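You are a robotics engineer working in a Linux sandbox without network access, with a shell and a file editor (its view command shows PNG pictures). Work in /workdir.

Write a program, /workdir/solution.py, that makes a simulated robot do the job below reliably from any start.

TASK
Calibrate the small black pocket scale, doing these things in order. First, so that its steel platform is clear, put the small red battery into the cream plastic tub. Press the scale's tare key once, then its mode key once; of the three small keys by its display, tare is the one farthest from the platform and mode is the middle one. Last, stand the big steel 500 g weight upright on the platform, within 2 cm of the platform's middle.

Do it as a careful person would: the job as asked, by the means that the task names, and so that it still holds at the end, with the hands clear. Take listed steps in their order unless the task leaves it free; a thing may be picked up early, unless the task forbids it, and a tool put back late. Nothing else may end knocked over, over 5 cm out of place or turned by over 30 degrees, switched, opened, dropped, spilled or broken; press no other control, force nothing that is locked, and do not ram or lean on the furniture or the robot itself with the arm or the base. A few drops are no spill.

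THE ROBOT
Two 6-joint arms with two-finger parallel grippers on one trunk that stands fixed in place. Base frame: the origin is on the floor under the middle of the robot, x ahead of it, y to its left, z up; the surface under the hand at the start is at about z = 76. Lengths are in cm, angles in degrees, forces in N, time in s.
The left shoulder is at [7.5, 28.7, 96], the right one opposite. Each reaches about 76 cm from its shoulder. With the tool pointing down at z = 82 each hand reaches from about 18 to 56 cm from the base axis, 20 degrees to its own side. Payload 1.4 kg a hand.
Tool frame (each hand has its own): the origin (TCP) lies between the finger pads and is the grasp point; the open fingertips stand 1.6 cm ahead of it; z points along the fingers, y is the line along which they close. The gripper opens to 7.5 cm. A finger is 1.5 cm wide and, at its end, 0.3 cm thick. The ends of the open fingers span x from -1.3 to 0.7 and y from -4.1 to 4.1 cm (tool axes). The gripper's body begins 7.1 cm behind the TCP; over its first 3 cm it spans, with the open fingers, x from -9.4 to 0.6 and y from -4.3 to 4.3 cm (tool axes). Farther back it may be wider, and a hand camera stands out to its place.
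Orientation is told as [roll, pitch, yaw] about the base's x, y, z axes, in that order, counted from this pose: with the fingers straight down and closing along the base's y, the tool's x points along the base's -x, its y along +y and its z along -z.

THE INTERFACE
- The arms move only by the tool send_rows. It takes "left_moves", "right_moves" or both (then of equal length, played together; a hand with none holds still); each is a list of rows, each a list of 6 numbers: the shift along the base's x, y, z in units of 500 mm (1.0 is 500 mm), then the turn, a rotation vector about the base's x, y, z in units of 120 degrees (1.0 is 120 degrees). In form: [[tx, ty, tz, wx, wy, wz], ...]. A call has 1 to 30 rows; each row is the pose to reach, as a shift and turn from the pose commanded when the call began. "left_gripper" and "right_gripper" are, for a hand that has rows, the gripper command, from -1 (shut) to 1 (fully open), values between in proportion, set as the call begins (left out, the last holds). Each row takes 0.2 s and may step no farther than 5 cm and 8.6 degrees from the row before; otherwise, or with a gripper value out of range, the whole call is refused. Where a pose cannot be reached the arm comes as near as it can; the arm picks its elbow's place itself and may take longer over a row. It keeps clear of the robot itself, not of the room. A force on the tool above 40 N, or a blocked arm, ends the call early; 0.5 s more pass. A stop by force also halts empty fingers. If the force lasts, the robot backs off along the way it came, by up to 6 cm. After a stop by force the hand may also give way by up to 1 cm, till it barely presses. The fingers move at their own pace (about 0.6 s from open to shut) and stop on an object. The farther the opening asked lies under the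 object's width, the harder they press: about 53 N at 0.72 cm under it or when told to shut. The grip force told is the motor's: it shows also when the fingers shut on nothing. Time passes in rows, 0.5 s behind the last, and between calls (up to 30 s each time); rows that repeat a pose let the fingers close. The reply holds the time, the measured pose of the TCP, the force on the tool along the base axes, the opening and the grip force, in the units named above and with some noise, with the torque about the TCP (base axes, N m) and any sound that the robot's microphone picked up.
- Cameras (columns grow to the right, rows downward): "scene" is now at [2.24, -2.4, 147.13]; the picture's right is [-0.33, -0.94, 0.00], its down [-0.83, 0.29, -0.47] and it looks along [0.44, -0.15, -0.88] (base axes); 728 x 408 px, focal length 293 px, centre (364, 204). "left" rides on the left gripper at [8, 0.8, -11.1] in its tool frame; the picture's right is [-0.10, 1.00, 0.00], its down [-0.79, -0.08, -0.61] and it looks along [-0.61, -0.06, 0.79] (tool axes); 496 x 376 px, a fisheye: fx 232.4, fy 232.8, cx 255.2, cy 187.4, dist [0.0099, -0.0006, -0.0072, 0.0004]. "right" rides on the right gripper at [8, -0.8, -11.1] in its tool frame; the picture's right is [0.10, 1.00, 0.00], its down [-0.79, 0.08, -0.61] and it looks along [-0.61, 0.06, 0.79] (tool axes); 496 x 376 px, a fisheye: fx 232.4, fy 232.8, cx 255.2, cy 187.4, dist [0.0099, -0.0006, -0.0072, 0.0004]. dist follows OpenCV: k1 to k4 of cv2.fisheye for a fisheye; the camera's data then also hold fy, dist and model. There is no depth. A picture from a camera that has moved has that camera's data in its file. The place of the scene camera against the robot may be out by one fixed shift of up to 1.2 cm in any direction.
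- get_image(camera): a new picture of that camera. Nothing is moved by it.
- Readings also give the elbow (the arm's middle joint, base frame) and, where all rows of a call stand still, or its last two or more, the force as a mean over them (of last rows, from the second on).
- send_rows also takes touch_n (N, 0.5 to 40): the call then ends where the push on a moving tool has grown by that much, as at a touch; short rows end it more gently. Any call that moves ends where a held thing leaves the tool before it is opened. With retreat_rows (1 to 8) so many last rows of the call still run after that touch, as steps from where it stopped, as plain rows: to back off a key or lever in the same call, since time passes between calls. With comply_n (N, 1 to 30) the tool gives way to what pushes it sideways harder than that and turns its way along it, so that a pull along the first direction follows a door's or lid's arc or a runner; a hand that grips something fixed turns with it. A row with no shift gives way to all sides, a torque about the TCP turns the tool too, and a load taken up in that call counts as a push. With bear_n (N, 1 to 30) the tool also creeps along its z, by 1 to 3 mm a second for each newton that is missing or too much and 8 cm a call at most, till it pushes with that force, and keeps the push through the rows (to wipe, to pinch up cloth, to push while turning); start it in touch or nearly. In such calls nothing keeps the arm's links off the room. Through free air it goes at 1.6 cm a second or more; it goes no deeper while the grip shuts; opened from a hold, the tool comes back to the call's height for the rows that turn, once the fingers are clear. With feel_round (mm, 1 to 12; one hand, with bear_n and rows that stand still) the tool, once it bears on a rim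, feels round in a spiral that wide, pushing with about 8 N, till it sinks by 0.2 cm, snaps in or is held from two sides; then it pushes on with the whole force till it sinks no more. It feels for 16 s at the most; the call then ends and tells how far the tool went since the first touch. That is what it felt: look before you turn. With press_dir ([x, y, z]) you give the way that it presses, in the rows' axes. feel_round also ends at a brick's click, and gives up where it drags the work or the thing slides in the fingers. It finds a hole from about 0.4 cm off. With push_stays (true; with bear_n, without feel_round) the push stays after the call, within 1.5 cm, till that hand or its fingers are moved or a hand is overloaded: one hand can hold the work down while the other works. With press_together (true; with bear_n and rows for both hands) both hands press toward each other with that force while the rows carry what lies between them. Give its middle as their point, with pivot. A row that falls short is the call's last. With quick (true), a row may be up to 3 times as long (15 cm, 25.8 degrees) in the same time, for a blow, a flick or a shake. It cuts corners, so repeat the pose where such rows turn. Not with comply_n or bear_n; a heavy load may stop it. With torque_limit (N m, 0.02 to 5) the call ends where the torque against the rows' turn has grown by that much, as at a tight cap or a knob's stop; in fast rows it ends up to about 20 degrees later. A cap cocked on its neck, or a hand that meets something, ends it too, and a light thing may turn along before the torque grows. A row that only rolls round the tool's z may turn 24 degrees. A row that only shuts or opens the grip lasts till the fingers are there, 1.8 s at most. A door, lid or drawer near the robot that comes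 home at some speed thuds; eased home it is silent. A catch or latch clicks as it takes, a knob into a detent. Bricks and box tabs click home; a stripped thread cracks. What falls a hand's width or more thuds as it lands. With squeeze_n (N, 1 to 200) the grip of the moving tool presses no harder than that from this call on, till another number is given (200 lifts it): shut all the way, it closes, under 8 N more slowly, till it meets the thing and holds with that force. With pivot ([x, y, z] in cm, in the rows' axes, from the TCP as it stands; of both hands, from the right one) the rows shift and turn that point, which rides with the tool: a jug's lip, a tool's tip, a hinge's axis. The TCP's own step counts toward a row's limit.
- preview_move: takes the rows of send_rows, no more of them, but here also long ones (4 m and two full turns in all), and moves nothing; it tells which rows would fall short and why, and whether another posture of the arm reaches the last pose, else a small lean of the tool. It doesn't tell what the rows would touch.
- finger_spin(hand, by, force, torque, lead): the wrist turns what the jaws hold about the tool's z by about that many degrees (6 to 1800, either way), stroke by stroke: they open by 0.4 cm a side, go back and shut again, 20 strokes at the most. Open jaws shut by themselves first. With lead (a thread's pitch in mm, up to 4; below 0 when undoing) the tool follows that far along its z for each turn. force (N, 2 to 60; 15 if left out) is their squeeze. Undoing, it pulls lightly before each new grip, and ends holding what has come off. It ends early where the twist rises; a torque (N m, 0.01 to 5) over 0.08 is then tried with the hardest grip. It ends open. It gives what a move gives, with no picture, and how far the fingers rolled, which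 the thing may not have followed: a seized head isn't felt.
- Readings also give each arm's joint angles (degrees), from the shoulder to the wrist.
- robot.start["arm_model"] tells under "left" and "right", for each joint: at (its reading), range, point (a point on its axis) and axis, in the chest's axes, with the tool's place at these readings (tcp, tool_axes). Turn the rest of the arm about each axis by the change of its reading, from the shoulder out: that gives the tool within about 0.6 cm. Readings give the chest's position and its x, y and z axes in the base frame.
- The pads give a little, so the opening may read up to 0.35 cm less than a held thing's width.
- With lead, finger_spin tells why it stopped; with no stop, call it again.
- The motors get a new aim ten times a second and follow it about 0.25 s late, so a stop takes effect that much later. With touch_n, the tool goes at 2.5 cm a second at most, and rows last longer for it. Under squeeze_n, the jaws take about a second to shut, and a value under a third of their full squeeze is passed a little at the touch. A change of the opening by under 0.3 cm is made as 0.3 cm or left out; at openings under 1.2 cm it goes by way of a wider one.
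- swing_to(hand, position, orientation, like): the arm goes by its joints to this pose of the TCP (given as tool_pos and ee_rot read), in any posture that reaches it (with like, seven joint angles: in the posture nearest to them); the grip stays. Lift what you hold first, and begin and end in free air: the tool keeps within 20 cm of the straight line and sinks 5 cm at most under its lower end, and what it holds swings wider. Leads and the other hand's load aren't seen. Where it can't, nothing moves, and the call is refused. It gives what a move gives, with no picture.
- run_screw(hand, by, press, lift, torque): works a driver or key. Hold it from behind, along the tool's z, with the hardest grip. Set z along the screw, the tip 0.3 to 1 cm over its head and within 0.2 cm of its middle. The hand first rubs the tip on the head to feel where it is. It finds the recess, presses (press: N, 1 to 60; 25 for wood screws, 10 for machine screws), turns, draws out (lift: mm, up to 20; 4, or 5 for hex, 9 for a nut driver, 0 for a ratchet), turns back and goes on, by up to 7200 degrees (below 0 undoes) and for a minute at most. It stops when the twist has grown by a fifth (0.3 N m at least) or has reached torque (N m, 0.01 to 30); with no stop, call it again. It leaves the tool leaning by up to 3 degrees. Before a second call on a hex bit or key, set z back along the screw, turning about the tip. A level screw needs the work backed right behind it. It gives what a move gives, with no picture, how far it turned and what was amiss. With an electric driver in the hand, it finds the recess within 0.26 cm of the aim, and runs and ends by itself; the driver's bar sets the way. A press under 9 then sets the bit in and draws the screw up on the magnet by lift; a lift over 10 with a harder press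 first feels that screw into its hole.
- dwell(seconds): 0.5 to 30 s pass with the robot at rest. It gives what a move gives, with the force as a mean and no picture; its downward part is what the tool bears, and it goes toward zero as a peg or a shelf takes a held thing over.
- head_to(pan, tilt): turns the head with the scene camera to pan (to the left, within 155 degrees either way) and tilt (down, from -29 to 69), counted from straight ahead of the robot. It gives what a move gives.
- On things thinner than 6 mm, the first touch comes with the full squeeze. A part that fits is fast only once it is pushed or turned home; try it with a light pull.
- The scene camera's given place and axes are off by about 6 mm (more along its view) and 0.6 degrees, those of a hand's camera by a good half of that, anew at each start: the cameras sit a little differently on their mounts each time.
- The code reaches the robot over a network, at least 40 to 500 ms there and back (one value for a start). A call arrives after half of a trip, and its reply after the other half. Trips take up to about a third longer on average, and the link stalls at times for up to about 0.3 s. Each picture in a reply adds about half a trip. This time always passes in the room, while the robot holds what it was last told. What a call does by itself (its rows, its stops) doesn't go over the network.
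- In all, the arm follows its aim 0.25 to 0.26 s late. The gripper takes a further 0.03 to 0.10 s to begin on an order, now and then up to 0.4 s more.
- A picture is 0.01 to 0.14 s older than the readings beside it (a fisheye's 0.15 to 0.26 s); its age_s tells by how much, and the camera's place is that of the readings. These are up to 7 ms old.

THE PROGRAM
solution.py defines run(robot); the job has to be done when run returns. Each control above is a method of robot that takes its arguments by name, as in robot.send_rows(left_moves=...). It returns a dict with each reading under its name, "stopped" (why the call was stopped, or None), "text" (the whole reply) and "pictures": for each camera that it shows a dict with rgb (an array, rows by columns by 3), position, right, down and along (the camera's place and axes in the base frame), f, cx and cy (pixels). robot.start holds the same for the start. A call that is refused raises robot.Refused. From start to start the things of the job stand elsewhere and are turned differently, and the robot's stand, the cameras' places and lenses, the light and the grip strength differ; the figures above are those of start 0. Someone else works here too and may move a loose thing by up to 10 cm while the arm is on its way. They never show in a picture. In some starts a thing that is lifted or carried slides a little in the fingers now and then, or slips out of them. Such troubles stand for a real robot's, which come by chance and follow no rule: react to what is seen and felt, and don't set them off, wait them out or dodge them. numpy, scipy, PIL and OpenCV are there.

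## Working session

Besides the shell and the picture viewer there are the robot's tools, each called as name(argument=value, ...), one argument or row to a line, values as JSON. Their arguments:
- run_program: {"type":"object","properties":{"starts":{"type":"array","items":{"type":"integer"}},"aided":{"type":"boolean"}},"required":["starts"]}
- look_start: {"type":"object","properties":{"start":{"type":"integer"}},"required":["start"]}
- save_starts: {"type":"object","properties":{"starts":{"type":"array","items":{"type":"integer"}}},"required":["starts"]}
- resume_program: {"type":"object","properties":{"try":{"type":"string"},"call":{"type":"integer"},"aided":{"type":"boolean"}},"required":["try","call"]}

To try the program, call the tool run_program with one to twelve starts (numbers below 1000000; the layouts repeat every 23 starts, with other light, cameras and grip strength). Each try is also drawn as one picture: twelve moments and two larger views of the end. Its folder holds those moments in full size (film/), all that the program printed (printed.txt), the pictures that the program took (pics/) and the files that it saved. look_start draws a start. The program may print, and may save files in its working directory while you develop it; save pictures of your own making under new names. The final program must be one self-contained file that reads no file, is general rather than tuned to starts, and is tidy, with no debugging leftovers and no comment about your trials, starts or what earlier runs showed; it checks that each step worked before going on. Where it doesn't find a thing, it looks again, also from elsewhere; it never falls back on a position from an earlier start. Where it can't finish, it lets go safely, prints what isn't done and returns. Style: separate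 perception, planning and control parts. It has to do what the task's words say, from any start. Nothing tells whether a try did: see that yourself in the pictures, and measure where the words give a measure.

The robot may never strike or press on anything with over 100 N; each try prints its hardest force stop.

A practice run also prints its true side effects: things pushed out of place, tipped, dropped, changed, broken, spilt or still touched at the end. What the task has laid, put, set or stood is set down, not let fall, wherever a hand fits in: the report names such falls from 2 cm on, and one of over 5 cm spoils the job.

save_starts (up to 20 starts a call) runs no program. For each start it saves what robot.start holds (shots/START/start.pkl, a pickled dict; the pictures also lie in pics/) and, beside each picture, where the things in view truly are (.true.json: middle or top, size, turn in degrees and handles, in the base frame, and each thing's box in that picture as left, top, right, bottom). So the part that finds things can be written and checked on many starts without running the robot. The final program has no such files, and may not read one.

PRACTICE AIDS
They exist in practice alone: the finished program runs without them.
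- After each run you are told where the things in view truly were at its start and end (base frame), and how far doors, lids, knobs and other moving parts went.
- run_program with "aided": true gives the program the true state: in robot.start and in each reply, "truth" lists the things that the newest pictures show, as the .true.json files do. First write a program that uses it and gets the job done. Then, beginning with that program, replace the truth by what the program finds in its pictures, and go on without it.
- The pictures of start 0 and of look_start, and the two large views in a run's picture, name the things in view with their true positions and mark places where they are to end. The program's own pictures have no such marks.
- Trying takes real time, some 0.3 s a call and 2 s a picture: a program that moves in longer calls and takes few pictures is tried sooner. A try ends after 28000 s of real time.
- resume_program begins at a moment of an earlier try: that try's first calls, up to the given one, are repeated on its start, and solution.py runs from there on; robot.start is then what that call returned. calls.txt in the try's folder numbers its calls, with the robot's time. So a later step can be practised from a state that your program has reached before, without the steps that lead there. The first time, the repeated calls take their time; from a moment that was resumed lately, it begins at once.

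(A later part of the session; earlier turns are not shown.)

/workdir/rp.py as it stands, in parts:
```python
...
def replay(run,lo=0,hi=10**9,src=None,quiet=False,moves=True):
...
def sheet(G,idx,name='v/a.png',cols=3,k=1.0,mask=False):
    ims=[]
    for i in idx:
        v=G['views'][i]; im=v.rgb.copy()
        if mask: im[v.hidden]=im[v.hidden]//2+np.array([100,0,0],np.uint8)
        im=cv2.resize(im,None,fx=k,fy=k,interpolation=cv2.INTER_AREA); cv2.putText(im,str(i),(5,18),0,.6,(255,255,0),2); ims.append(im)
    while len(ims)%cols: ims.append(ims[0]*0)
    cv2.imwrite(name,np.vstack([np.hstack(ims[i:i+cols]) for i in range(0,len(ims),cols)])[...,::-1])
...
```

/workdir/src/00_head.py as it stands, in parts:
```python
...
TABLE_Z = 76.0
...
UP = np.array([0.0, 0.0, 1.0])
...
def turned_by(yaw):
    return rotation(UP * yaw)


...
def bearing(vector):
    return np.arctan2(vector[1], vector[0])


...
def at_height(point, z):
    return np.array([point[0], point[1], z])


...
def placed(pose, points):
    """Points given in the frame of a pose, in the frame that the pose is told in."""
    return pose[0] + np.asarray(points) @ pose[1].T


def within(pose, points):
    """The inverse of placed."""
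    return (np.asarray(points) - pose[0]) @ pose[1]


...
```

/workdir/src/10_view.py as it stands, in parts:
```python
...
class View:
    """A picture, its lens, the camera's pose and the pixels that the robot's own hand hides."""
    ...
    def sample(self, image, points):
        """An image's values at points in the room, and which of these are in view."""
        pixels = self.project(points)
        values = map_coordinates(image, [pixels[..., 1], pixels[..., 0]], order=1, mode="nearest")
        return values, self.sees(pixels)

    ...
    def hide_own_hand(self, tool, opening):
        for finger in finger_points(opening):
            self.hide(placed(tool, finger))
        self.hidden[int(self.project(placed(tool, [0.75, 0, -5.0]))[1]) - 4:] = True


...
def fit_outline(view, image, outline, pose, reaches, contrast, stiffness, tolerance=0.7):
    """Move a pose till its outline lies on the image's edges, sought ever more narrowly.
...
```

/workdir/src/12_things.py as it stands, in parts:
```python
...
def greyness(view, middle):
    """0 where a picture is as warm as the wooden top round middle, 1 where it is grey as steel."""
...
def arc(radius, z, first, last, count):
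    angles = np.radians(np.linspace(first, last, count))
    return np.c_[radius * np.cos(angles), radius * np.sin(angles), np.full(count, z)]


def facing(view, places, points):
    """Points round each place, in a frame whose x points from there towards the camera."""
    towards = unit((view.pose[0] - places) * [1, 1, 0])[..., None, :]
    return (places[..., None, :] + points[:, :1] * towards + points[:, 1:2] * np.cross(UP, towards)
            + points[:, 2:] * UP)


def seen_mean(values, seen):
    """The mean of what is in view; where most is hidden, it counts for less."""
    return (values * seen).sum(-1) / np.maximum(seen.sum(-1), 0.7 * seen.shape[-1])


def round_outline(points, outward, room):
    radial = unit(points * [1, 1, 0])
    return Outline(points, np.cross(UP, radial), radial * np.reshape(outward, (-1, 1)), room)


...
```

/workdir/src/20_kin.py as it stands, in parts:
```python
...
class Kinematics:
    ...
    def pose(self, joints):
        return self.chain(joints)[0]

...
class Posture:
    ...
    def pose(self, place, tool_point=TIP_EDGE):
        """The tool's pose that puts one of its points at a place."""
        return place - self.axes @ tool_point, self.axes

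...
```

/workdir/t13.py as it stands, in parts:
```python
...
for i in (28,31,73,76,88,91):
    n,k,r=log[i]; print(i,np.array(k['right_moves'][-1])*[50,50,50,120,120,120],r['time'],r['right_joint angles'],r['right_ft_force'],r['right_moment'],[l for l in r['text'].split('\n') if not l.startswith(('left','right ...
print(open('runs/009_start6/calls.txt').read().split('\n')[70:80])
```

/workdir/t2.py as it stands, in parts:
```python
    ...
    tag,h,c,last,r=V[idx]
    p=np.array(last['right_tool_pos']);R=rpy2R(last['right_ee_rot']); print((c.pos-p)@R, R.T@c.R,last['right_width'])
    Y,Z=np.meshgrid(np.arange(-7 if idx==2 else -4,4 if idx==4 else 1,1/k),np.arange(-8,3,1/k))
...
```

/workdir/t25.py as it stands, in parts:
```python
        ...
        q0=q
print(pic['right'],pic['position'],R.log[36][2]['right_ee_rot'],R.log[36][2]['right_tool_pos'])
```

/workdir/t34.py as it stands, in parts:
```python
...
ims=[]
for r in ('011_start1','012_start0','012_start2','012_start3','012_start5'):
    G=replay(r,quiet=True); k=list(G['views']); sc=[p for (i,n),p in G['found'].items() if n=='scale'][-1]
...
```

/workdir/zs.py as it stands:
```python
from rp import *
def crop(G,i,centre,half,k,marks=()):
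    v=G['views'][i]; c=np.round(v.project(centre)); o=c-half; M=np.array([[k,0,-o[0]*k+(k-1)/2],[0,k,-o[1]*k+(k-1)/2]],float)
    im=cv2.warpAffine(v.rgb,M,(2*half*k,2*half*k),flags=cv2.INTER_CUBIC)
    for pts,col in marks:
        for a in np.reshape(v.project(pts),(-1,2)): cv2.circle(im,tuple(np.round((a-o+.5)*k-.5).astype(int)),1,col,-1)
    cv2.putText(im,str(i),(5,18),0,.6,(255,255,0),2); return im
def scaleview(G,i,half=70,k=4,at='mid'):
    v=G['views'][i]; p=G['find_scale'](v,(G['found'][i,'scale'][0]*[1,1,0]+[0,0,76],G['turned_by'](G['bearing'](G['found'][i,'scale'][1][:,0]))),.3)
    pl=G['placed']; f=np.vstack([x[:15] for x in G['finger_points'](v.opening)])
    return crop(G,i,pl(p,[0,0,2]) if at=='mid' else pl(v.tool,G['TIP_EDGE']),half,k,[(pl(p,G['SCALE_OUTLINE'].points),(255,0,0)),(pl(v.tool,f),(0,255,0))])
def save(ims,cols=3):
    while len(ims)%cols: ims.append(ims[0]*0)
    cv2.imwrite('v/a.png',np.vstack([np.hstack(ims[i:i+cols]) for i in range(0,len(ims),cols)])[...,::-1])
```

run_program(
  starts=[4,6,7,8],
  aided=true,
)

```text
start 4: the program ran to its end; ended at 218 s after 188 calls; force stops 5, the hardest at 46 N; side effects: cell was pushed out of place; spent tub was pushed out of place; scale was pushed out of place; cell was pushed out of place; weight is still touched; picture: runs/014_start4/film.png
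truly, at the start (base frame, cm): battery middle [31.9, -25.9, 78.6], turned -61.0 degrees; spent battery tub middle [42.1, -9.3, 79.0], turned -25.0 degrees; calibration weight middle [24.0, -44.0, 79.3], turned 144.0 degrees; pocket scale platform top [35.3, -28.2, 78.1], turned -135.0 degrees; pocket scale middle [34.3, -27.2, 77.1], turned -135.0 degrees; tester slider middle [18.2, -58.8, 77.7], slid to 0.0 (shut 0.0, open 2.0); woven mat middle [50.2, -46.0, 76.1], its own corners [[54.8, -18.0, 76.1], [22.3, -50.6, 76.1], [45.6, -73.9, 76.1], [78.1, -41.4, 76.1]], 100% lying open; battery tester middle [17.4, -62.6, 77.0], turned -135.0 degrees
truly, at the end (base frame, cm): battery middle [43.5, -5.6, 76.9], turned 70.0 degrees; spent battery tub middle [43.7, -5.4, 79.0], turned 21.0 degrees; calibration weight middle [24.9, -44.9, 79.3], turned 142.0 degrees; pocket scale platform top [58.4, -8.3, 78.1], turned -148.0 degrees; tester slider middle [18.2, -58.8, 77.7], slid to 0.0 (shut 0.0, open 2.0); battery tester middle [17.4, -62.6, 77.0], turned -135.0 degrees; woven mat middle [47.8, -48.0, 76.1], its own corners [[47.1, -19.7, 76.1], [21.2, -57.7, 76.1], [48.5, -76.3, 76.1], [74.4, -38.3, 76.1]], 100% lying open; right work table drawer middle [21.9, -61.9, 66.2], slid to 0.0 (shut 0.0, open 66.1); battery middle [15.4, -73.7, 76.9], turned -45.0 degrees; case hook middle [23.1, -76.1, 79.0], turned to 0.0 degrees (shut 0.0, open 70.0); battery middle [13.7, -75.4, 76.9], turned -45.0 degrees; weight case lid middle [25.5, -79.2, 82.0], turned to -0.0 degrees (shut 0.0, open 92.0); battery tray middle [12.7, -76.4, 76.6], turned -135.0 degrees; weight case middle [25.5, -79.2, 77.3], turned -135.0 degrees; battery middle [10.1, -79.0, 76.9], turned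 -45.0 degrees; scale cover middle [64.2, -42.7, 76.6], turned -41.0 degrees
truly, parts that move: tester slider slides from 0 (shut) to 20 (open) mm: 0 at the start, 0 to 0 on the way, 0 at the end; left work table drawer slides from 0 (shut) to 661 (open) mm: 0 at the start, 0 to 0 on the way, 0 at the end; tare key slides from 0 (shut) to 1 (open) mm: -0 at the start, -0 to -0 on the way, -0 at the end; mode key slides from 0 (shut) to 1 (open) mm: -0 at the start, -0 to -0 on the way, -0 at the end; power key slides from 0 (shut) to 1 (open) mm: -0 at the start, -0 to -0 on the way, -0 at the end; right work table drawer slides from 0 (shut) to 661 (open) mm: 0 at the start, 0 to 0 on the way, 0 at the end; case hook turns from 0 (shut) to 70 (open) degrees: 0 at the start, 0 to 0 on the way, 0 at the end; weight case lid turns from 0 (shut) to 92 (open) degrees: -0 at the start, -0 to -0 on the way, -0 at the end
Trouble: the thing under the hand has been moved.
Trouble: the thing under the hand has been moved.
Trouble: the thing under the hand has been moved.
Trouble: the work is out of reach.
Trouble: the work is out of reach.
Trouble: the work is out of reach.
Trouble: a move was refused: row 1 steps farther than a row can; nothing moved.
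Trouble: the right arm stopped short: stopped in row 7 (right hand): the force on the tool passed its limit at 46 N (the readings are from after the stop); the commanded pose is now the measured one.
Trouble: the right arm stopped short: stopped in row 10 (right hand): the force on the tool passed its limit at 43 N (the readings are from after the stop); the commanded pose is now the measured one.
Trouble: the right arm stopped short: stopped in row 10 (right hand): the force on the tool passed its limit at 42 N (the readings are from after the stop); the commanded pose is now the measured one.
Trouble: the right arm stopped short: stopped in row 10 (right hand): the force on the tool passed its limit at 42 N (the readings are from after the stop); the commanded pose is now the measured one.
Trouble: the right arm stopped short: stopped in row 9 (right hand): the force on the tool passed its limit at 42 N (the readings are from after the stop); the commanded pose is now the measured one.
Not done: standing the weight on the platform, taking the hands away.

start 6: the program ran to its end; ended at 314 s after 209 calls; force stops 0; side effects: none; picture: runs/014_start6/film.png
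truly, at the start (base frame, cm): battery middle [47.0, -0.6, 78.6], turned -102.0 degrees; spent battery tub middle [37.7, 22.4, 79.0], turned 41.0 degrees; calibration weight middle [33.8, -24.9, 79.3], turned -82.0 degrees; pocket scale platform top [44.9, 0.0, 78.1], turned -90.0 degrees; pocket scale middle [43.5, 0.0, 77.1], turned -90.0 degrees; tester slider middle [54.4, -33.7, 77.7], slid to 0.0 (shut 0.0, open 2.0); weighing dish middle [55.5, 27.5, 77.1], turned -90.0 degrees; battery tester middle [56.6, -37.0, 77.0], turned -90.0 degrees
truly, at the end (base frame, cm): battery middle [37.4, 22.5, 76.9], turned -19.0 degrees; spent battery tub middle [37.7, 22.4, 79.0], turned 41.0 degrees; calibration weight middle [44.4, -0.2, 81.4], turned -91.0 degrees; pocket scale platform top [44.9, 0.0, 78.1], turned -90.0 degrees; weighing dish middle [55.5, 27.5, 77.1], turned -90.0 degrees; tester slider middle [54.4, -33.7, 77.7], slid to 0.0 (shut 0.0, open 2.0); battery tester middle [56.6, -37.0, 77.0], turned -90.0 degrees; pocket scale middle [43.5, 0.0, 77.1], turned -90.0 degrees; wash bowl middle [40.0, -65.5, 78.8], turned -90.0 degrees; teaspoon middle [60.0, 47.0, 76.7], turned -82.0 degrees; small weighing dish middle [65.0, 27.5, 76.8], turned -90.0 degrees
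truly, parts that move: tester slider slides from 0 (shut) to 20 (open) mm: 0 at the start, 0 to 0 on the way, 0 at the end; left work table drawer slides from 0 (shut) to 661 (open) mm: 0 at the start, 0 to 0 on the way, 0 at the end; tare key slides from 0 (shut) to 1 (open) mm: -0 at the start, -0 to -0 on the way, -0 at the end; mode key slides from 0 (shut) to 1 (open) mm: -0 at the start, -0 to -0 on the way, -0 at the end; power key slides from 0 (shut) to 1 (open) mm: -0 at the start, -0 to -0 on the way, -0 at the end; right work table drawer slides from 0 (shut) to 661 (open) mm: 0 at the start, 0 to 0 on the way, 0 at the end
Trouble: the fingertips do not settle on the key.
The job is done.

start 7: the program ran to its end; ended at 176 s after 148 calls; force stops 0; side effects: none; picture: runs/014_start7/film.png
truly, at the start (base frame, cm): battery middle [45.7, 1.3, 78.6], turned 103.0 degrees; spent battery tub middle [30.5, 13.2, 79.0], turned -172.0 degrees; calibration weight middle [45.2, -18.2, 79.3], turned -49.0 degrees; pocket scale platform top [44.9, 0.0, 78.1], turned -90.0 degrees; pocket scale middle [43.5, 0.0, 77.1], turned -90.0 degrees; tester slider middle [54.4, -33.7, 77.7], slid to 0.0 (shut 0.0, open 2.0); weighing dish middle [55.5, 27.5, 77.1], turned -90.0 degrees; battery tester middle [56.6, -37.0, 77.0], turned -90.0 degrees
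truly, at the end (base frame, cm): battery middle [30.3, 13.7, 76.9], turned 151.0 degrees; spent battery tub middle [30.4, 13.6, 79.0], turned -170.0 degrees; calibration weight middle [44.5, 0.2, 81.4], turned -69.0 degrees; pocket scale platform top [44.9, 0.0, 78.1], turned -90.0 degrees; tester slider middle [54.4, -33.7, 77.7], slid to 0.0 (shut 0.0, open 2.0); weighing dish middle [55.5, 27.5, 77.1], turned -90.0 degrees; battery tester middle [56.6, -37.0, 77.0], turned -90.0 degrees; wash bowl middle [40.0, -65.5, 78.8], turned -90.0 degrees; pocket scale middle [43.5, 0.0, 77.1], turned -90.0 degrees; teaspoon middle [60.0, 47.0, 76.7], turned -82.0 degrees
truly, parts that move: tester slider slides from 0 (shut) to 20 (open) mm: 0 at the start, 0 to 0 on the way, 0 at the end; left work table drawer slides from 0 (shut) to 661 (open) mm: 0 at the start, 0 to 0 on the way, 0 at the end; tare key slides from 0 (shut) to 1 (open) mm: -0 at the start, -0 to -0 on the way, -0 at the end; mode key slides from 0 (shut) to 1 (open) mm: -0 at the start, -0 to -0 on the way, -0 at the end; power key slides from 0 (shut) to 1 (open) mm: -0 at the start, -0 to -0 on the way, -0 at the end; right work table drawer slides from 0 (shut) to 661 (open) mm: 0 at the start, 0 to 0 on the way, 0 at the end; case hook turns from 0 (shut) to 70 (open) degrees: 0 at the start, 0 to 0 on the way, 0 at the end
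The job is done.

start 8: the program ran to its end; ended at 155 s after 106 calls; force stops 0; side effects: none; picture: runs/014_start8/film.png
truly, at the start (base frame, cm): battery middle [44.1, -1.8, 78.6], turned 60.0 degrees; spent battery tub middle [42.2, 29.8, 79.0], turned 116.0 degrees; calibration weight middle [41.3, -12.8, 79.3], turned -127.0 degrees; pocket scale platform top [44.9, 0.0, 78.1], turned -90.0 degrees; pocket scale middle [43.5, 0.0, 77.1], turned -90.0 degrees; wash bowl middle [40.0, -65.5, 78.8], turned -90.0 degrees; weighing dish middle [55.5, 27.5, 77.1], turned -90.0 degrees; tester slider middle [54.4, -33.7, 77.7], slid to 0.0 (shut 0.0, open 2.0); battery tester middle [56.6, -37.0, 77.0], turned -90.0 degrees; battery middle [63.0, -46.2, 76.9], turned 0.0 degrees; battery middle [63.0, -48.7, 76.9], turned 0.0 degrees; battery tray middle [63.0, -50.0, 76.6], turned -90.0 degrees; battery middle [63.0, -53.7, 76.9], turned 0.0 degrees; small weighing dish middle [65.0, 27.5, 76.8], turned -90.0 degrees
truly, at the end (base frame, cm): battery middle [42.2, 30.1, 76.9], turned -3.0 degrees; spent battery tub middle [42.2, 29.8, 79.0], turned 116.0 degrees; tare key middle [38.6, -2.0, 77.9], slid to -0.0 (shut 0.0, open 0.1); mode key middle [39.3, -2.0, 77.9], slid to -0.0 (shut 0.0, open 0.1); calibration weight middle [44.6, 0.1, 81.4], turned -152.0 degrees; pocket scale platform top [44.9, 0.0, 78.1], turned -90.0 degrees; tester slider middle [54.4, -33.7, 77.7], slid to 0.0 (shut 0.0, open 2.0); weighing dish middle [55.5, 27.5, 77.1], turned -90.0 degrees; battery tester middle [56.6, -37.0, 77.0], turned -90.0 degrees; power key middle [39.9, -2.0, 77.9], slid to -0.0 (shut 0.0, open 0.1); wash bowl middle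 [40.0, -65.5, 78.8], turned -90.0 degrees; pocket scale middle [43.5, 0.0, 77.1], turned -90.0 degrees; teaspoon middle [60.0, 47.0, 76.7], turned -82.0 degrees
truly, parts that move: tester slider slides from 0 (shut) to 20 (open) mm: 0 at the start, 0 to 0 on the way, 0 at the end; left work table drawer slides from 0 (shut) to 661 (open) mm: 0 at the start, 0 to 0 on the way, 0 at the end; right work table drawer slides from 0 (shut) to 661 (open) mm: 0 at the start, 0 to 0 on the way, 0 at the end; mode key slides from 0 (shut) to 1 (open) mm: -0 at the start, -0 to -0 on the way, -0 at the end; power key slides from 0 (shut) to 1 (open) mm: -0 at the start, -0 to -0 on the way, -0 at the end; tare key slides from 0 (shut) to 1 (open) mm: -0 at the start, -0 to -0 on the way, -0 at the end; case hook turns from 0 (shut) to 70 (open) degrees: 0 at the start, 0 to 0 on the way, 0 at the end
The job is done.
```

View /workdir/runs/014_start4/film.png

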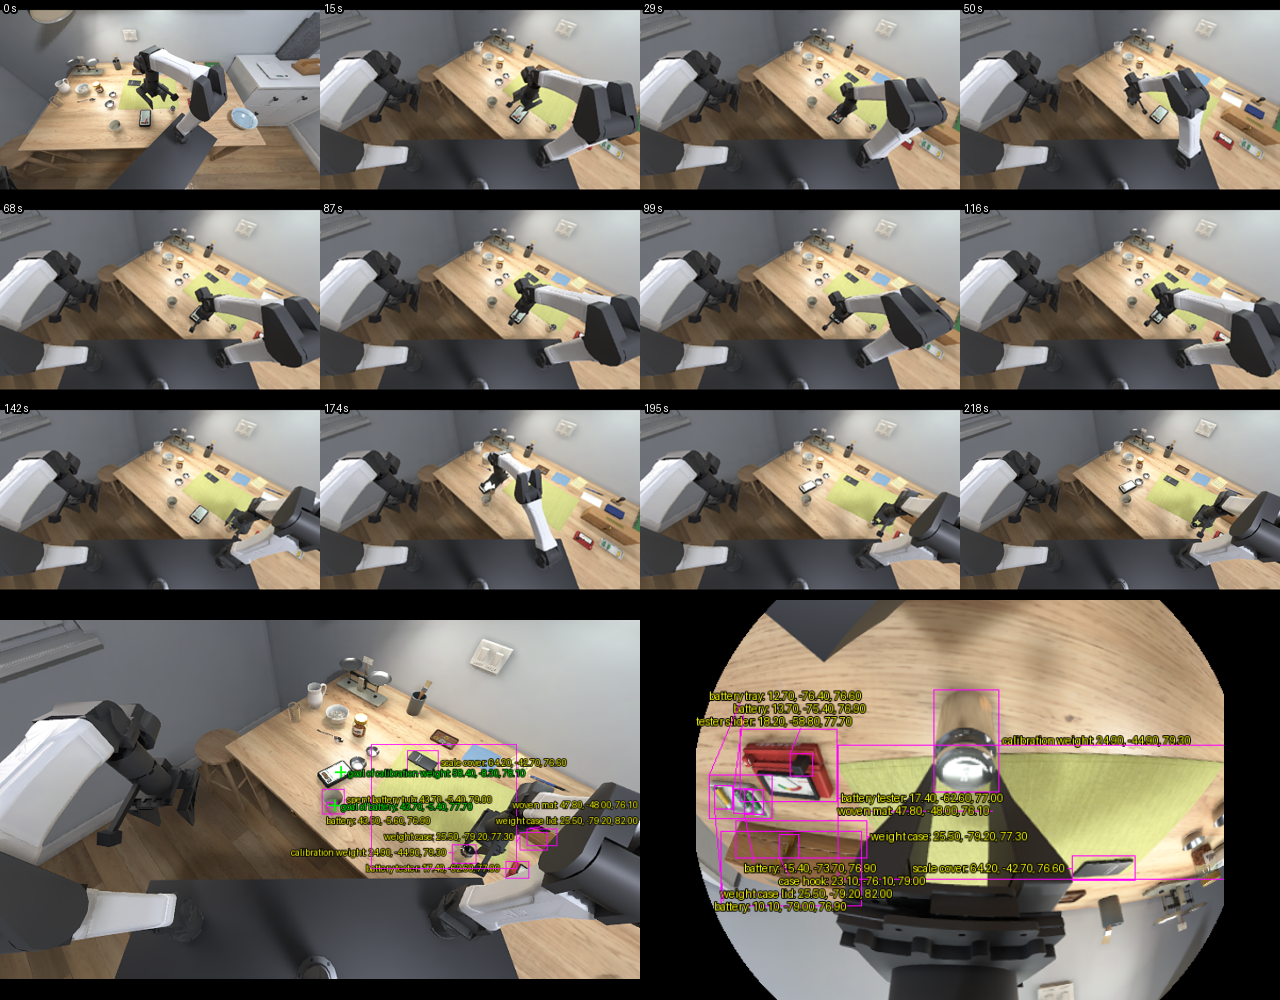

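```bash
cd /workdir && python rp.py 014_start4 100 180 | cut -c1-170
```

```text
111   grip 7.5 7.5
112 r move [ 22.88 -41.18  87.66] err [-0.03 -0.05 -0.34]
113    weight_on_table (n2 s0.98 v1.00) [ 25.63 -44.76  75.97] rel [  2.74  -3.62 -11.71]
140   grip 6.6 6.58
141    weight_on_table (n1 s0.98 v1.00) [ 25.7  -44.73  75.92] rel [  2.75  -3.6  -11.79]
142 r move [ 25.11 -44.19  86.47] err [-0.16  0.21 -0.04]
143    weight_on_table (n1 s0.93 v1.00) [ 25.23 -44.95  75.86] rel [  0.09  -0.79 -10.63]
144 r move [ 24.94 -44.93  83.2 ] err [ 0.15 -0.31 -0.05]
145    weight_on_table (n1 s0.95 v1.00) [ 24.98 -44.76  75.94] rel [ 0.01  0.12 -7.27]
146   nudge [-0.43  0.45  0.13] 
147    weight_on_table (n1 s0.98 v1.00) [ 25.03 -44.72  75.98] rel [ 0.43 -0.31 -7.59]
148 r move [ 24.45 -44.36  77.37] err [-0.13  0.02 -0.21]
149    weight_on_table (n1 s0.96 v0.61) [ 24.96 -44.49  75.82] rel [ 0.49 -0.13 -1.56]
150   grip 0.0 3.75
151   bear -4.9 [ 24.48 -44.35  77.4 ]
153 r move [ 25.03 -44.63  81.63] err [ 0.52 -0.26  0.37]
154 r move [ 34.2  -27.64  81.64] err [-1.38 -1.37 -0.01]
155    scale (n2 s0.97 v0.90) [ 37.27 -23.18  76.04] tilt 1.8 edge-tare [ 5.61 -3.17  3.74]
156 r move [ 36.99 -23.97  81.51] err [0.05 0.1  0.66]
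157    scale (n2 s0.99 v0.89) [ 40.45 -19.36  75.92] tilt 0.8 edge-tare [ 5.62 -3.67  3.64]
157 >> Trouble: the thing under the hand has been moved.
159 r move [ 39.73 -20.37  81.7 ] err [-0.88 -0.51  0.11]
160    scale (n2 s0.99 v0.91) [ 43.23 -16.11  76.02] tilt 0.5 edge-tare [ 5.38 -3.47  3.71]
161 r move [ 44.12 -17.13  81.59] err [ 0.07 -0.24  0.74]
162    scale (n2 s0.99 v0.91) [ 47.77 -12.75  75.93] tilt 0.4 edge-tare [ 5.4  -3.59  3.71]
162 >> Trouble: the thing under the hand has been moved.
164 r move [ 48.51 -13.3   81.72] err [0.37 0.16 0.03]
165    scale (n2 s0.96 v0.91) [52.23 -8.95 76.05] tilt 0.2 edge-tare [ 5.38 -3.69  3.66]
166 r move [52.87 -9.74 81.68] err [-0.06 -0.1   0.84]
167    scale (n2 s1.00 v0.90) [56.77 -5.59 76.06] tilt 0.1 edge-tare [ 5.48 -3.62  3.66]
167 >> Trouble: the thing under the hand has been moved.
168 >> Trouble: the work is out of reach.
169 >> Trouble: the work is out of reach.
170 >> Trouble: the work is out of reach.
173 r move [ 43.79 -24.26  81.67] err [19.01 19.77  0.01]
175   !! stopped in row 7 (right hand): the force on the tool passed its limit at 46 N (the readings are from after the stop); the commanded pose is now the measured one 
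175 >> Trouble: the right arm stopped short: stopped in row 7 (right hand): the force on the tool passed its limit at 46 N (the readings are from after the stop); the com
177 r move [ 25.7  -45.43  81.57] err [ 1.16 -1.05 -0.05]
178   !! stopped in row 10 (right hand): the force on the tool passed its limit at 43 N (the readings are from after the stop); the commanded pose is now the measured one
178 >> Trouble: the right arm stopped short: stopped in row 10 (right hand): the force on the tool passed its limit at 43 N (the readings are from after the stop); the co
180 r move [ 25.61 -45.33  81.6 ] err [ 1.06 -0.96  0.01]
181 >> Trouble: the right arm stopped short: stopped in row 10 (right hand): the force on the tool passed its limit at 42 N (the readings are from after the stop); the co
184 >> Trouble: the right arm stopped short: stopped in row 10 (right hand): the force on the tool passed its limit at 42 N (the readings are from after the stop); the co
187 >> Trouble: the right arm stopped short: stopped in row 9 (right hand): the force on the tool passed its limit at 42 N (the readings are from after the stop); the com
replay ended 188 send_rows
views [7, 11, 13, 15, 16, 18, 23, 25, 27, 32, 38, 44, 46, 48, 49, 51, 53, 55, 57, 65, 69, 71, 73, 74, 76, 78, 80, 82, 84, 86, 113, 141, 143, 145, 147, 149, 155, 157, 160,
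```

```bash
cd /workdir && cat > t35.py <<'E'
from zs import *
G=replay('014_start4',quiet=True); log=G['R'].log
for i in range(148,160):
    n,k,r=log[i]
    w=[t for t in r.get('truth',[]) if t['name']=='calibration weight']
    print(i,n,r.get('time'),r.get('right_width'),r.get('right_grip_force'),r.get('right_ft_force'),r.get('right_tool_pos'),r.get('heard'),r['stopped'],[(t['centre'],t['tilt']) for t in w])
print(log[153][2]['text'][-400:])
sheet(G,[149,155,157])
E
python t35.py
```

```text
replay ended 188 send_rows
148 send_rows 142.1 6.58 0.1 [-1.3, -0.2, 1.7] [23.42, -44.35, 79.24] None None [([24.0, -44.0, 79.3], 0)]
149 get_image None None None None None None None [([24.0, -44.0, 79.3], 0)]
150 send_rows 144.4 3.75 60.0 [-0.5, -1.1, 2.8] [23.44, -44.3, 79.24] None None [([24.0, -44.1, 79.3], 0)]
151 send_rows 145.9 3.75 60.3 [1.5, 0.3, -2.4] [23.45, -44.34, 79.27] None None [([24.0, -44.1, 79.3], 0)]
152 preview_move None None None None None None None [([24.0, -44.1, 79.3], 0)]
153 send_rows 148.2 3.28 59.6 [0.2, -0.6, 0.1] [23.95, -44.59, 83.5] None None [([23.9, -43.8, 79.3], 0)]
154 send_rows 152.9 3.28 60.1 [-5.9, -3.7, 0.1] [33.45, -28.4, 83.61] None None [([32.7, -28.4, 79.5], 7)]
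155 get_image None None None None None None None [([32.7, -28.4, 79.5], 7)]
156 send_rows 155.7 3.28 60.2 [-3.6, -3.6, 7.4] [36.92, -24.68, 83.33] None None [([36.6, -24.5, 79.3], 0)]
157 get_image None None None None None None None [([36.6, -24.5, 79.3], 0)]
158 send_rows 158.1 3.28 59.8 [-4.0, -3.8, 6.6] [36.93, -24.67, 83.33] None None [([36.6, -24.5, 79.3], 0)]
159 send_rows 160.2 3.28 60.1 [-5.9, -3.9, 6.1] [40.08, -21.15, 83.45] None None [([39.7, -21.2, 79.4], 3)]
_ft_force: [0.2, -0.6, 0.1]
right_moment: [-0.01, -0.09, 0.02]
right_width: 3.28
right_grip_force: 59.6
right_joint angles: [-37.6, 1.1, 0.0, 137.7, 30.9, 91.9, -0.7]
right_elbow: [8.01, -31.49, 122.42]
right joints allow a turn about the tool's z of: [130.0, -120.0]
chest position: [0.0, 0.0, 96.01]
chest axes: [[1.0, 0.0, 0.0], [0.0, 1.0, 0.0001], [0.0, -0.0001, 1.0]]
head pan, tilt: [0.1, 58.0]
```

View /workdir/v/a.png

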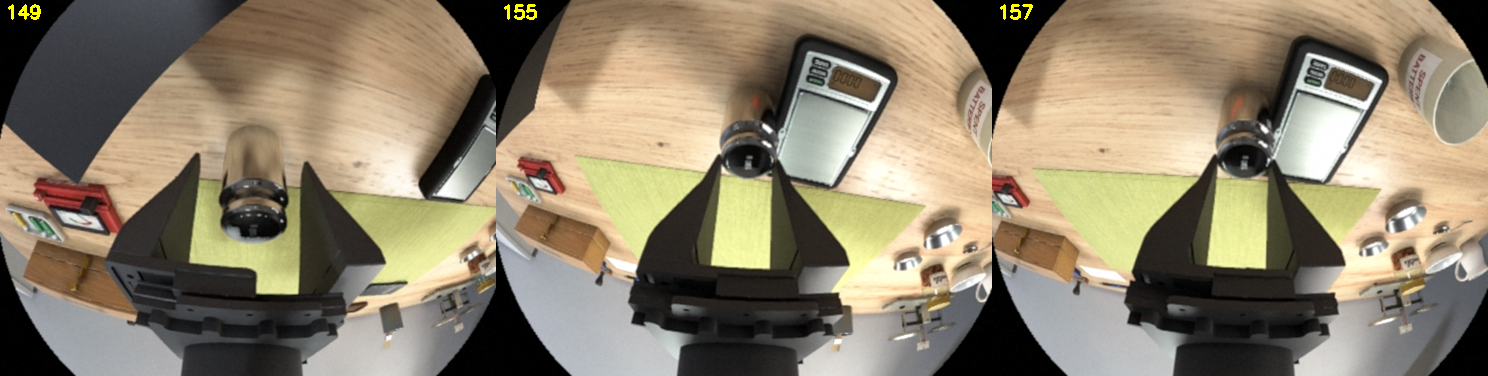

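```bash
cd /workdir
cat > nw.py <<'E'
from zs import *
import types
M=types.ModuleType('new'); sys.modules['new']=M; G2=M.__dict__; exec(''.join(open(f).read() for f in sorted(glob.glob('/workdir/src/*.py'))),G2)
globals().update({k:v for k,v in G2.items() if k[0]!='_' and k not in('run',)})
E
cat > t36.py <<'E'
from nw import *
def held(view,expected):
    points = np.vstack([arc(1.79, 4.6, -70, 70, 20), arc(1.55, 6.35, 120, 240, 16)])
    outline = round_outline(points, -np.ones(len(points)), np.ones(len(points)))
    image = greyness(view, at_height(expected,TABLE_Z))
    axes=turned_by(bearing(view.pose[0] - expected))
    return [fit_outline(view, image, outline, (expected-s*UP, axes),(0.5, 0.3, 0.2), 0.12, [3,3,0.02] + [1e4] * 3, tolerance=1.5) for s in np.arange(0,5,.7)],outline
ims=[]
for r in ('011_start1','012_start0','012_start2','012_start3','012_start5','014_start4','014_start6','014_start7','014_start8'):
    G=replay(r,quiet=True); V=G['views']; k=[i for i in V if 3<V[i].opening<4.1]
    i0=max(i for i in V if i<k[0]); w=G['found'].get((i0,'weight')); w=G['found'][i0,'weight_on_table'] if w is None else w
    foot=within(V[i0].tool,w)*[1,0,1]
    for i in k[:3]:
        v=V[i]; e=placed(v.tool,foot); out,ol=held(v,e); b=max(out,key=lambda f:f.score)
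        print(r,i,np.array([f.score for f in out]),'vis %.2f'%b.visible,b.pose[0]-e)
        if i==k[0] or i==k[1] and len(ims)<8: ims.append(crop(G,i,e+3*UP,75,2,[(placed(b.pose,ol.points),(255,0,0)),(e+arc(1.9,0,0,350,36),(0,0,255))]))
save(ims,5)
E
python t36.py
```

```text
011_start1 122 [0.85 0.   0.   0.37 0.   0.   0.   0.  ] vis 0.36 [ 0.04 -0.06  0.35]
011_start1 124 [0. 0. 0. 0. 0. 0. 0. 0.] vis 0.00 [0. 0. 0.]
011_start1 126 [0. 0. 0. 0. 0. 0. 0. 0.] vis 0.00 [0. 0. 0.]
012_start0 137 [0.92 0.   0.19 0.2  0.   0.   0.   0.  ] vis 0.33 [0.01 0.06 0.25]
012_start0 139 [0. 0. 0. 0. 0. 0. 0. 0.] vis 0.00 [0. 0. 0.]
012_start0 141 [0. 0. 0. 0. 0. 0. 0. 0.] vis 0.00 [0. 0. 0.]
012_start2 111 [0.83 0.   0.   0.25 0.   0.   0.   0.  ] vis 0.33 [-0.01 -0.01  0.02]
012_start2 113 [0. 0. 0. 0. 0. 0. 0. 0.] vis 0.00 [0. 0. 0.]
012_start2 115 [0. 0. 0. 0. 0. 0. 0. 0.] vis 0.00 [0. 0. 0.]
012_start3 122 [0.92 0.   0.32 0.3  0.   0.   0.   0.  ] vis 0.36 [-0.03  0.04  0.28]
012_start3 124 [0. 0. 0. 0. 0. 0. 0. 0.] vis 0.00 [0. 0. 0.]
012_start3 126 [0. 0. 0. 0. 0. 0. 0. 0.] vis 0.00 [0. 0. 0.]
012_start5 120 [0.92 0.   0.   0.28 0.26 0.   0.   0.  ] vis 0.36 [ 0.06 -0.18  0.26]
012_start5 122 [0. 0. 0. 0. 0. 0. 0. 0.] vis 0.00 [0. 0. 0.]
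012_start5 124 [0. 0. 0. 0. 0. 0. 0. 0.] vis 0.00 [0. 0. 0.]
replay ended 188 send_rows
014_start4 155 [0.   0.   0.   0.   0.   0.   0.38 0.19] vis 0.94 [-0.37 -0.19 -3.72]
014_start4 157 [0.   0.   0.   0.   0.   0.39 0.39 0.89] vis 0.97 [-0.74  0.42 -4.28]
014_start4 160 [0.   0.   0.   0.   0.36 0.36 0.83 0.86] vis 0.97 [-0.22  0.33 -4.27]
014_start6 196 [0.92 0.   0.   0.33 0.   0.   0.   0.  ] vis 0.36 [-0.07  0.29  0.08]
014_start6 198 [0.79 0.   0.   0.32 0.   0.   0.   0.  ] vis 0.39 [-0.05  0.07  0.03]
014_start6 200 [1.   0.   0.   0.35 0.   0.   0.   0.  ] vis 0.36 [-0.09  0.13  0.29]
014_start7 136 [0.85 0.   0.   0.26 0.39 0.   0.   0.  ] vis 0.36 [-0.03  0.57  0.09]
014_start7 138 [0.   0.   0.32 0.39 0.   0.   0.   0.  ] vis 0.86 [-0.44 -0.23 -2.03]
014_start8 94 [0.83 0.   0.   0.33 0.43 0.   0.   0.  ] vis 0.33 [-0.07  0.32  0.03]
014_start8 96 [1.   0.   0.   0.42 0.19 0.   0.   0.  ] vis 0.33 [-0.05  0.16  0.27]
```

View /workdir/v/a.png

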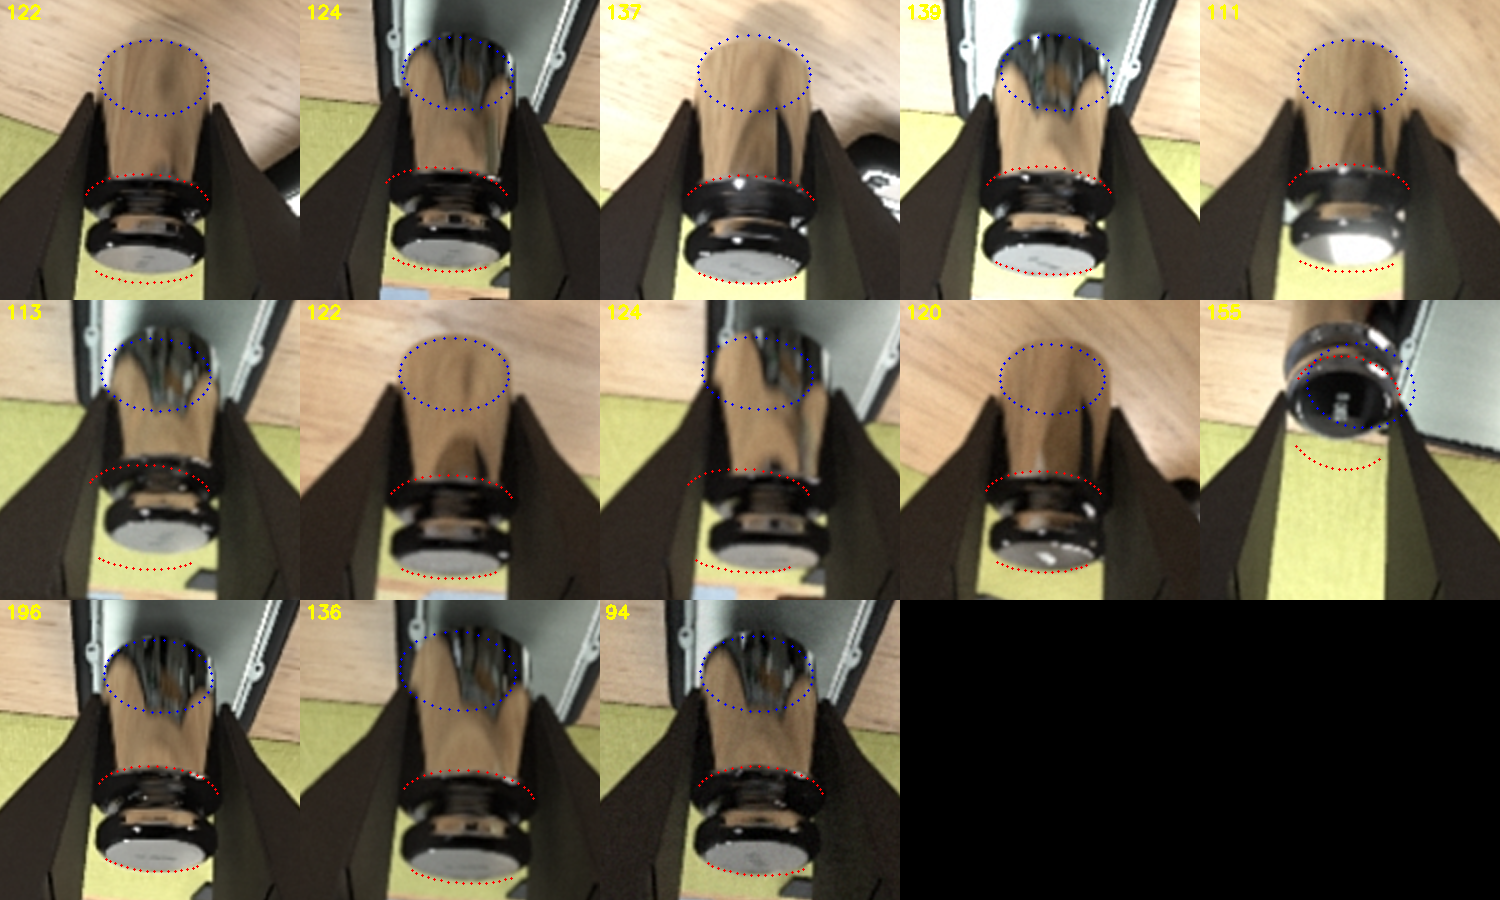

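```bash
cd /workdir && sed -i 's/placed(tool, \[0.75, 0, -5.0\])/placed(tool, [0.75, 0, -6.2])/' src/10_view.py && cat > t36.py <<'E'
from nw import *
def held(view,expected):
    slides=np.arange(-0.8,5.5,0.1); places=expected-slides[:,None]*UP
    grey=greyness(view,at_height(expected,TABLE_Z))
    steel=np.vstack([arc(1.6,4.85,-50,50,9),arc(1.2,6.55,120,240,9)])
    warm=np.vstack([arc(1.9,4.2,-50,50,9),arc(1.95,6.35,145,215,9)])
    inner,outer=(view.sample(grey,facing(view,places,p)) for p in (steel,warm))
    return slides,seen_mean(*inner)-seen_mean(*outer)
for r in ('011_start1','012_start0','012_start2','012_start3','012_start5','014_start4','014_start6','014_start7','014_start8'):
    G=replay(r,quiet=True); V=G['views']; k=[i for i in V if 3<V[i].opening<4.1]; log=G['R'].log
    i0=max(i for i in V if i<k[0]); w=G['found'].get((i0,'weight')); w=G['found'][i0,'weight_on_table'] if w is None else w
    foot=within(V[i0].tool,w)*[1,0,1]
    def tz(i):
        j=max(j for j in range(i) if 'time' in log[j][2]); s='right'
        t=[t for t in log[i][2]['truth'] if t['name']=='calibration weight']
        return (log[j][2]['right_tool_pos'][2]-t[0]['centre'][2],t[0]['tilt']) if t else (np.nan,0)
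    out=''
    for i in k[:4]:
        v=V[i]; v.hidden[:]=False; View.hide_own_hand(v,v.tool,v.opening)
        e=placed(v.tool,foot); s,l=held(v,e); b=l.argmax(); second=l[abs(s-s[b])>1.0].max()
        out+=' | %d %.1f (%.2f/%.2f) true %.1f t%d'%(i,s[b],l[b],second,tz(i)[0]-tz(i0)[0],tz(i)[1])
    print(r[-7:],out)
E
python t36.py
```

```text
_start1  | 122 -0.1 (0.46/0.21) true 0.0 t3 | 124 0.2 (0.39/0.09) true 0.1 t2 | 126 0.2 (0.41/0.06) true 0.2 t1 | 129 0.1 (0.45/0.14) true 0.2 t1
_start0  | 137 -0.1 (0.42/0.17) true -0.1 t1 | 139 -0.0 (0.33/0.12) true 0.2 t2 | 141 -0.0 (0.40/0.18) true 0.1 t1 | 146 -0.1 (0.40/0.12) true 0.1 t2
_start2  | 111 0.2 (0.47/0.18) true 0.2 t1 | 113 0.4 (0.33/0.06) true 0.2 t2 | 115 0.3 (0.43/0.21) true 0.3 t1 | 119 0.3 (0.43/0.14) true 0.2 t0
_start3  | 122 -0.1 (0.42/0.10) true -0.1 t1 | 124 0.1 (0.27/0.04) true 0.2 t3 | 126 -0.1 (0.35/0.07) true 0.2 t2 | 130 -0.1 (0.30/0.03) true 0.1 t2
_start5  | 120 -0.0 (0.45/0.16) true -0.0 t3 | 122 -0.8 (0.22/0.16) true 0.1 t4 | 124 -0.0 (0.37/0.05) true 0.4 t3 | 126 0.1 (0.25/0.07) true 0.3 t2
replay ended 188 send_rows
_start4  | 155 5.4 (0.16/0.16) true 4.2 t7 | 157 5.3 (0.43/0.23) true 4.1 t0 | 160 4.8 (0.66/0.19) true 4.1 t3 | 162 5.1 (0.47/0.22) true 4.0 t1
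_start6  | 196 0.1 (0.42/0.15) true 0.1 t3 | 198 -0.0 (0.44/0.18) true 0.2 t2 | 200 -0.1 (0.49/0.09) true 0.3 t2
_start7  | 136 -0.0 (0.26/0.08) true 0.1 t2 | 138 -0.2 (0.35/0.04) true 0.1 t2
_start8  | 94 -0.0 (0.45/0.13) true 0.1 t2 | 96 -0.1 (0.46/0.17) true 0.1 t2
```

```bash
cd /workdir && python - <<'E'
s=open('t36.py').read()
i=s.index('def held'); j=s.index('for r in')
s=s[:i]+'''def held(view,expected):
    points = np.vstack([arc(1.79, 4.6, -50, 50, 24), arc(1.55, 6.35, 130, 230, 16)])
    outline = round_outline(points, -np.ones(len(points)), np.ones(len(points)))
    image = greyness(view, at_height(expected,TABLE_Z))
    axes=turned_by(bearing(view.pose[0] - expected))
    F=[fit_outline(view, image, outline, (expected-s*UP, axes),(0.6, 0.35, 0.2), 0.1, [1,1,0.02] + [1e4] * 3, tolerance=1.5) for s in np.arange(0,5.1,.7)]
    return np.array([expected[2]-f.pose[0][2] for f in F]),np.array([f.score for f in F]),F[0].visible
'''+s[j:]
s=s.replace('s,l=held(v,e)','s,l,vis=held(v,e)').replace("true %.1f t%d'%(i,s[b],l[b],second,","v%.1f true %.1f t%d'%(i,s[b],l[b],second,vis,")
open('t36.py','w').write(s)
E
python t36.py
```

```text
_start1  | 122 0.3 (0.97/0.36) v1.0 true 0.0 t3 | 124 0.3 (0.95/0.44) v0.9 true 0.1 t2 | 126 0.2 (0.97/0.53) v0.9 true 0.2 t1 | 129 0.1 (0.97/0.53) v0.9 true 0.2 t1
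_start0  | 137 -0.2 (0.97/0.32) v0.9 true -0.1 t1 | 139 0.0 (1.00/0.39) v0.9 true 0.2 t2 | 141 -0.1 (0.97/0.47) v0.9 true 0.1 t1 | 146 -0.2 (1.00/0.45) v0.9 true 0.1 t2
_start2  | 111 0.5 (1.00/0.30) v0.9 true 0.2 t1 | 113 0.7 (1.00/0.42) v0.9 true 0.2 t2 | 115 0.5 (0.92/0.37) v0.9 true 0.3 t1 | 119 0.4 (1.00/0.38) v0.9 true 0.2 t0
_start3  | 122 -0.1 (0.92/0.28) v0.9 true -0.1 t1 | 124 0.2 (0.97/0.33) v0.8 true 0.2 t3 | 126 -0.1 (0.86/0.31) v0.9 true 0.2 t2 | 130 -0.1 (0.95/0.46) v0.9 true 0.1 t2
_start5  | 120 -0.0 (0.90/0.33) v1.0 true -0.0 t3 | 122 1.2 (0.39/0.00) v0.8 true 0.1 t4 | 124 -0.0 (0.87/0.38) v0.9 true 0.4 t3 | 126 -0.9 (0.76/0.35) v0.8 true 0.3 t2
replay ended 188 send_rows
_start4  | 155 7.3 (0.92/0.54) v0.8 true 4.2 t7 | 157 7.2 (0.93/0.85) v0.8 true 4.1 t0 | 160 4.1 (0.95/0.41) v0.8 true 4.1 t3 | 162 7.4 (0.90/0.80) v0.8 true 4.0 t1
_start6  | 196 -0.0 (1.00/0.47) v0.9 true 0.1 t3 | 198 -0.0 (0.95/0.40) v1.0 true 0.2 t2 | 200 -0.1 (0.97/0.46) v0.9 true 0.3 t2
_start7  | 136 0.1 (0.94/0.38) v0.8 true 0.1 t2 | 138 -0.1 (0.95/0.48) v0.9 true 0.1 t2
_start8  | 94 0.0 (0.94/0.42) v0.9 true 0.1 t2 | 96 -0.1 (1.00/0.42) v0.9 true 0.1 t2
```

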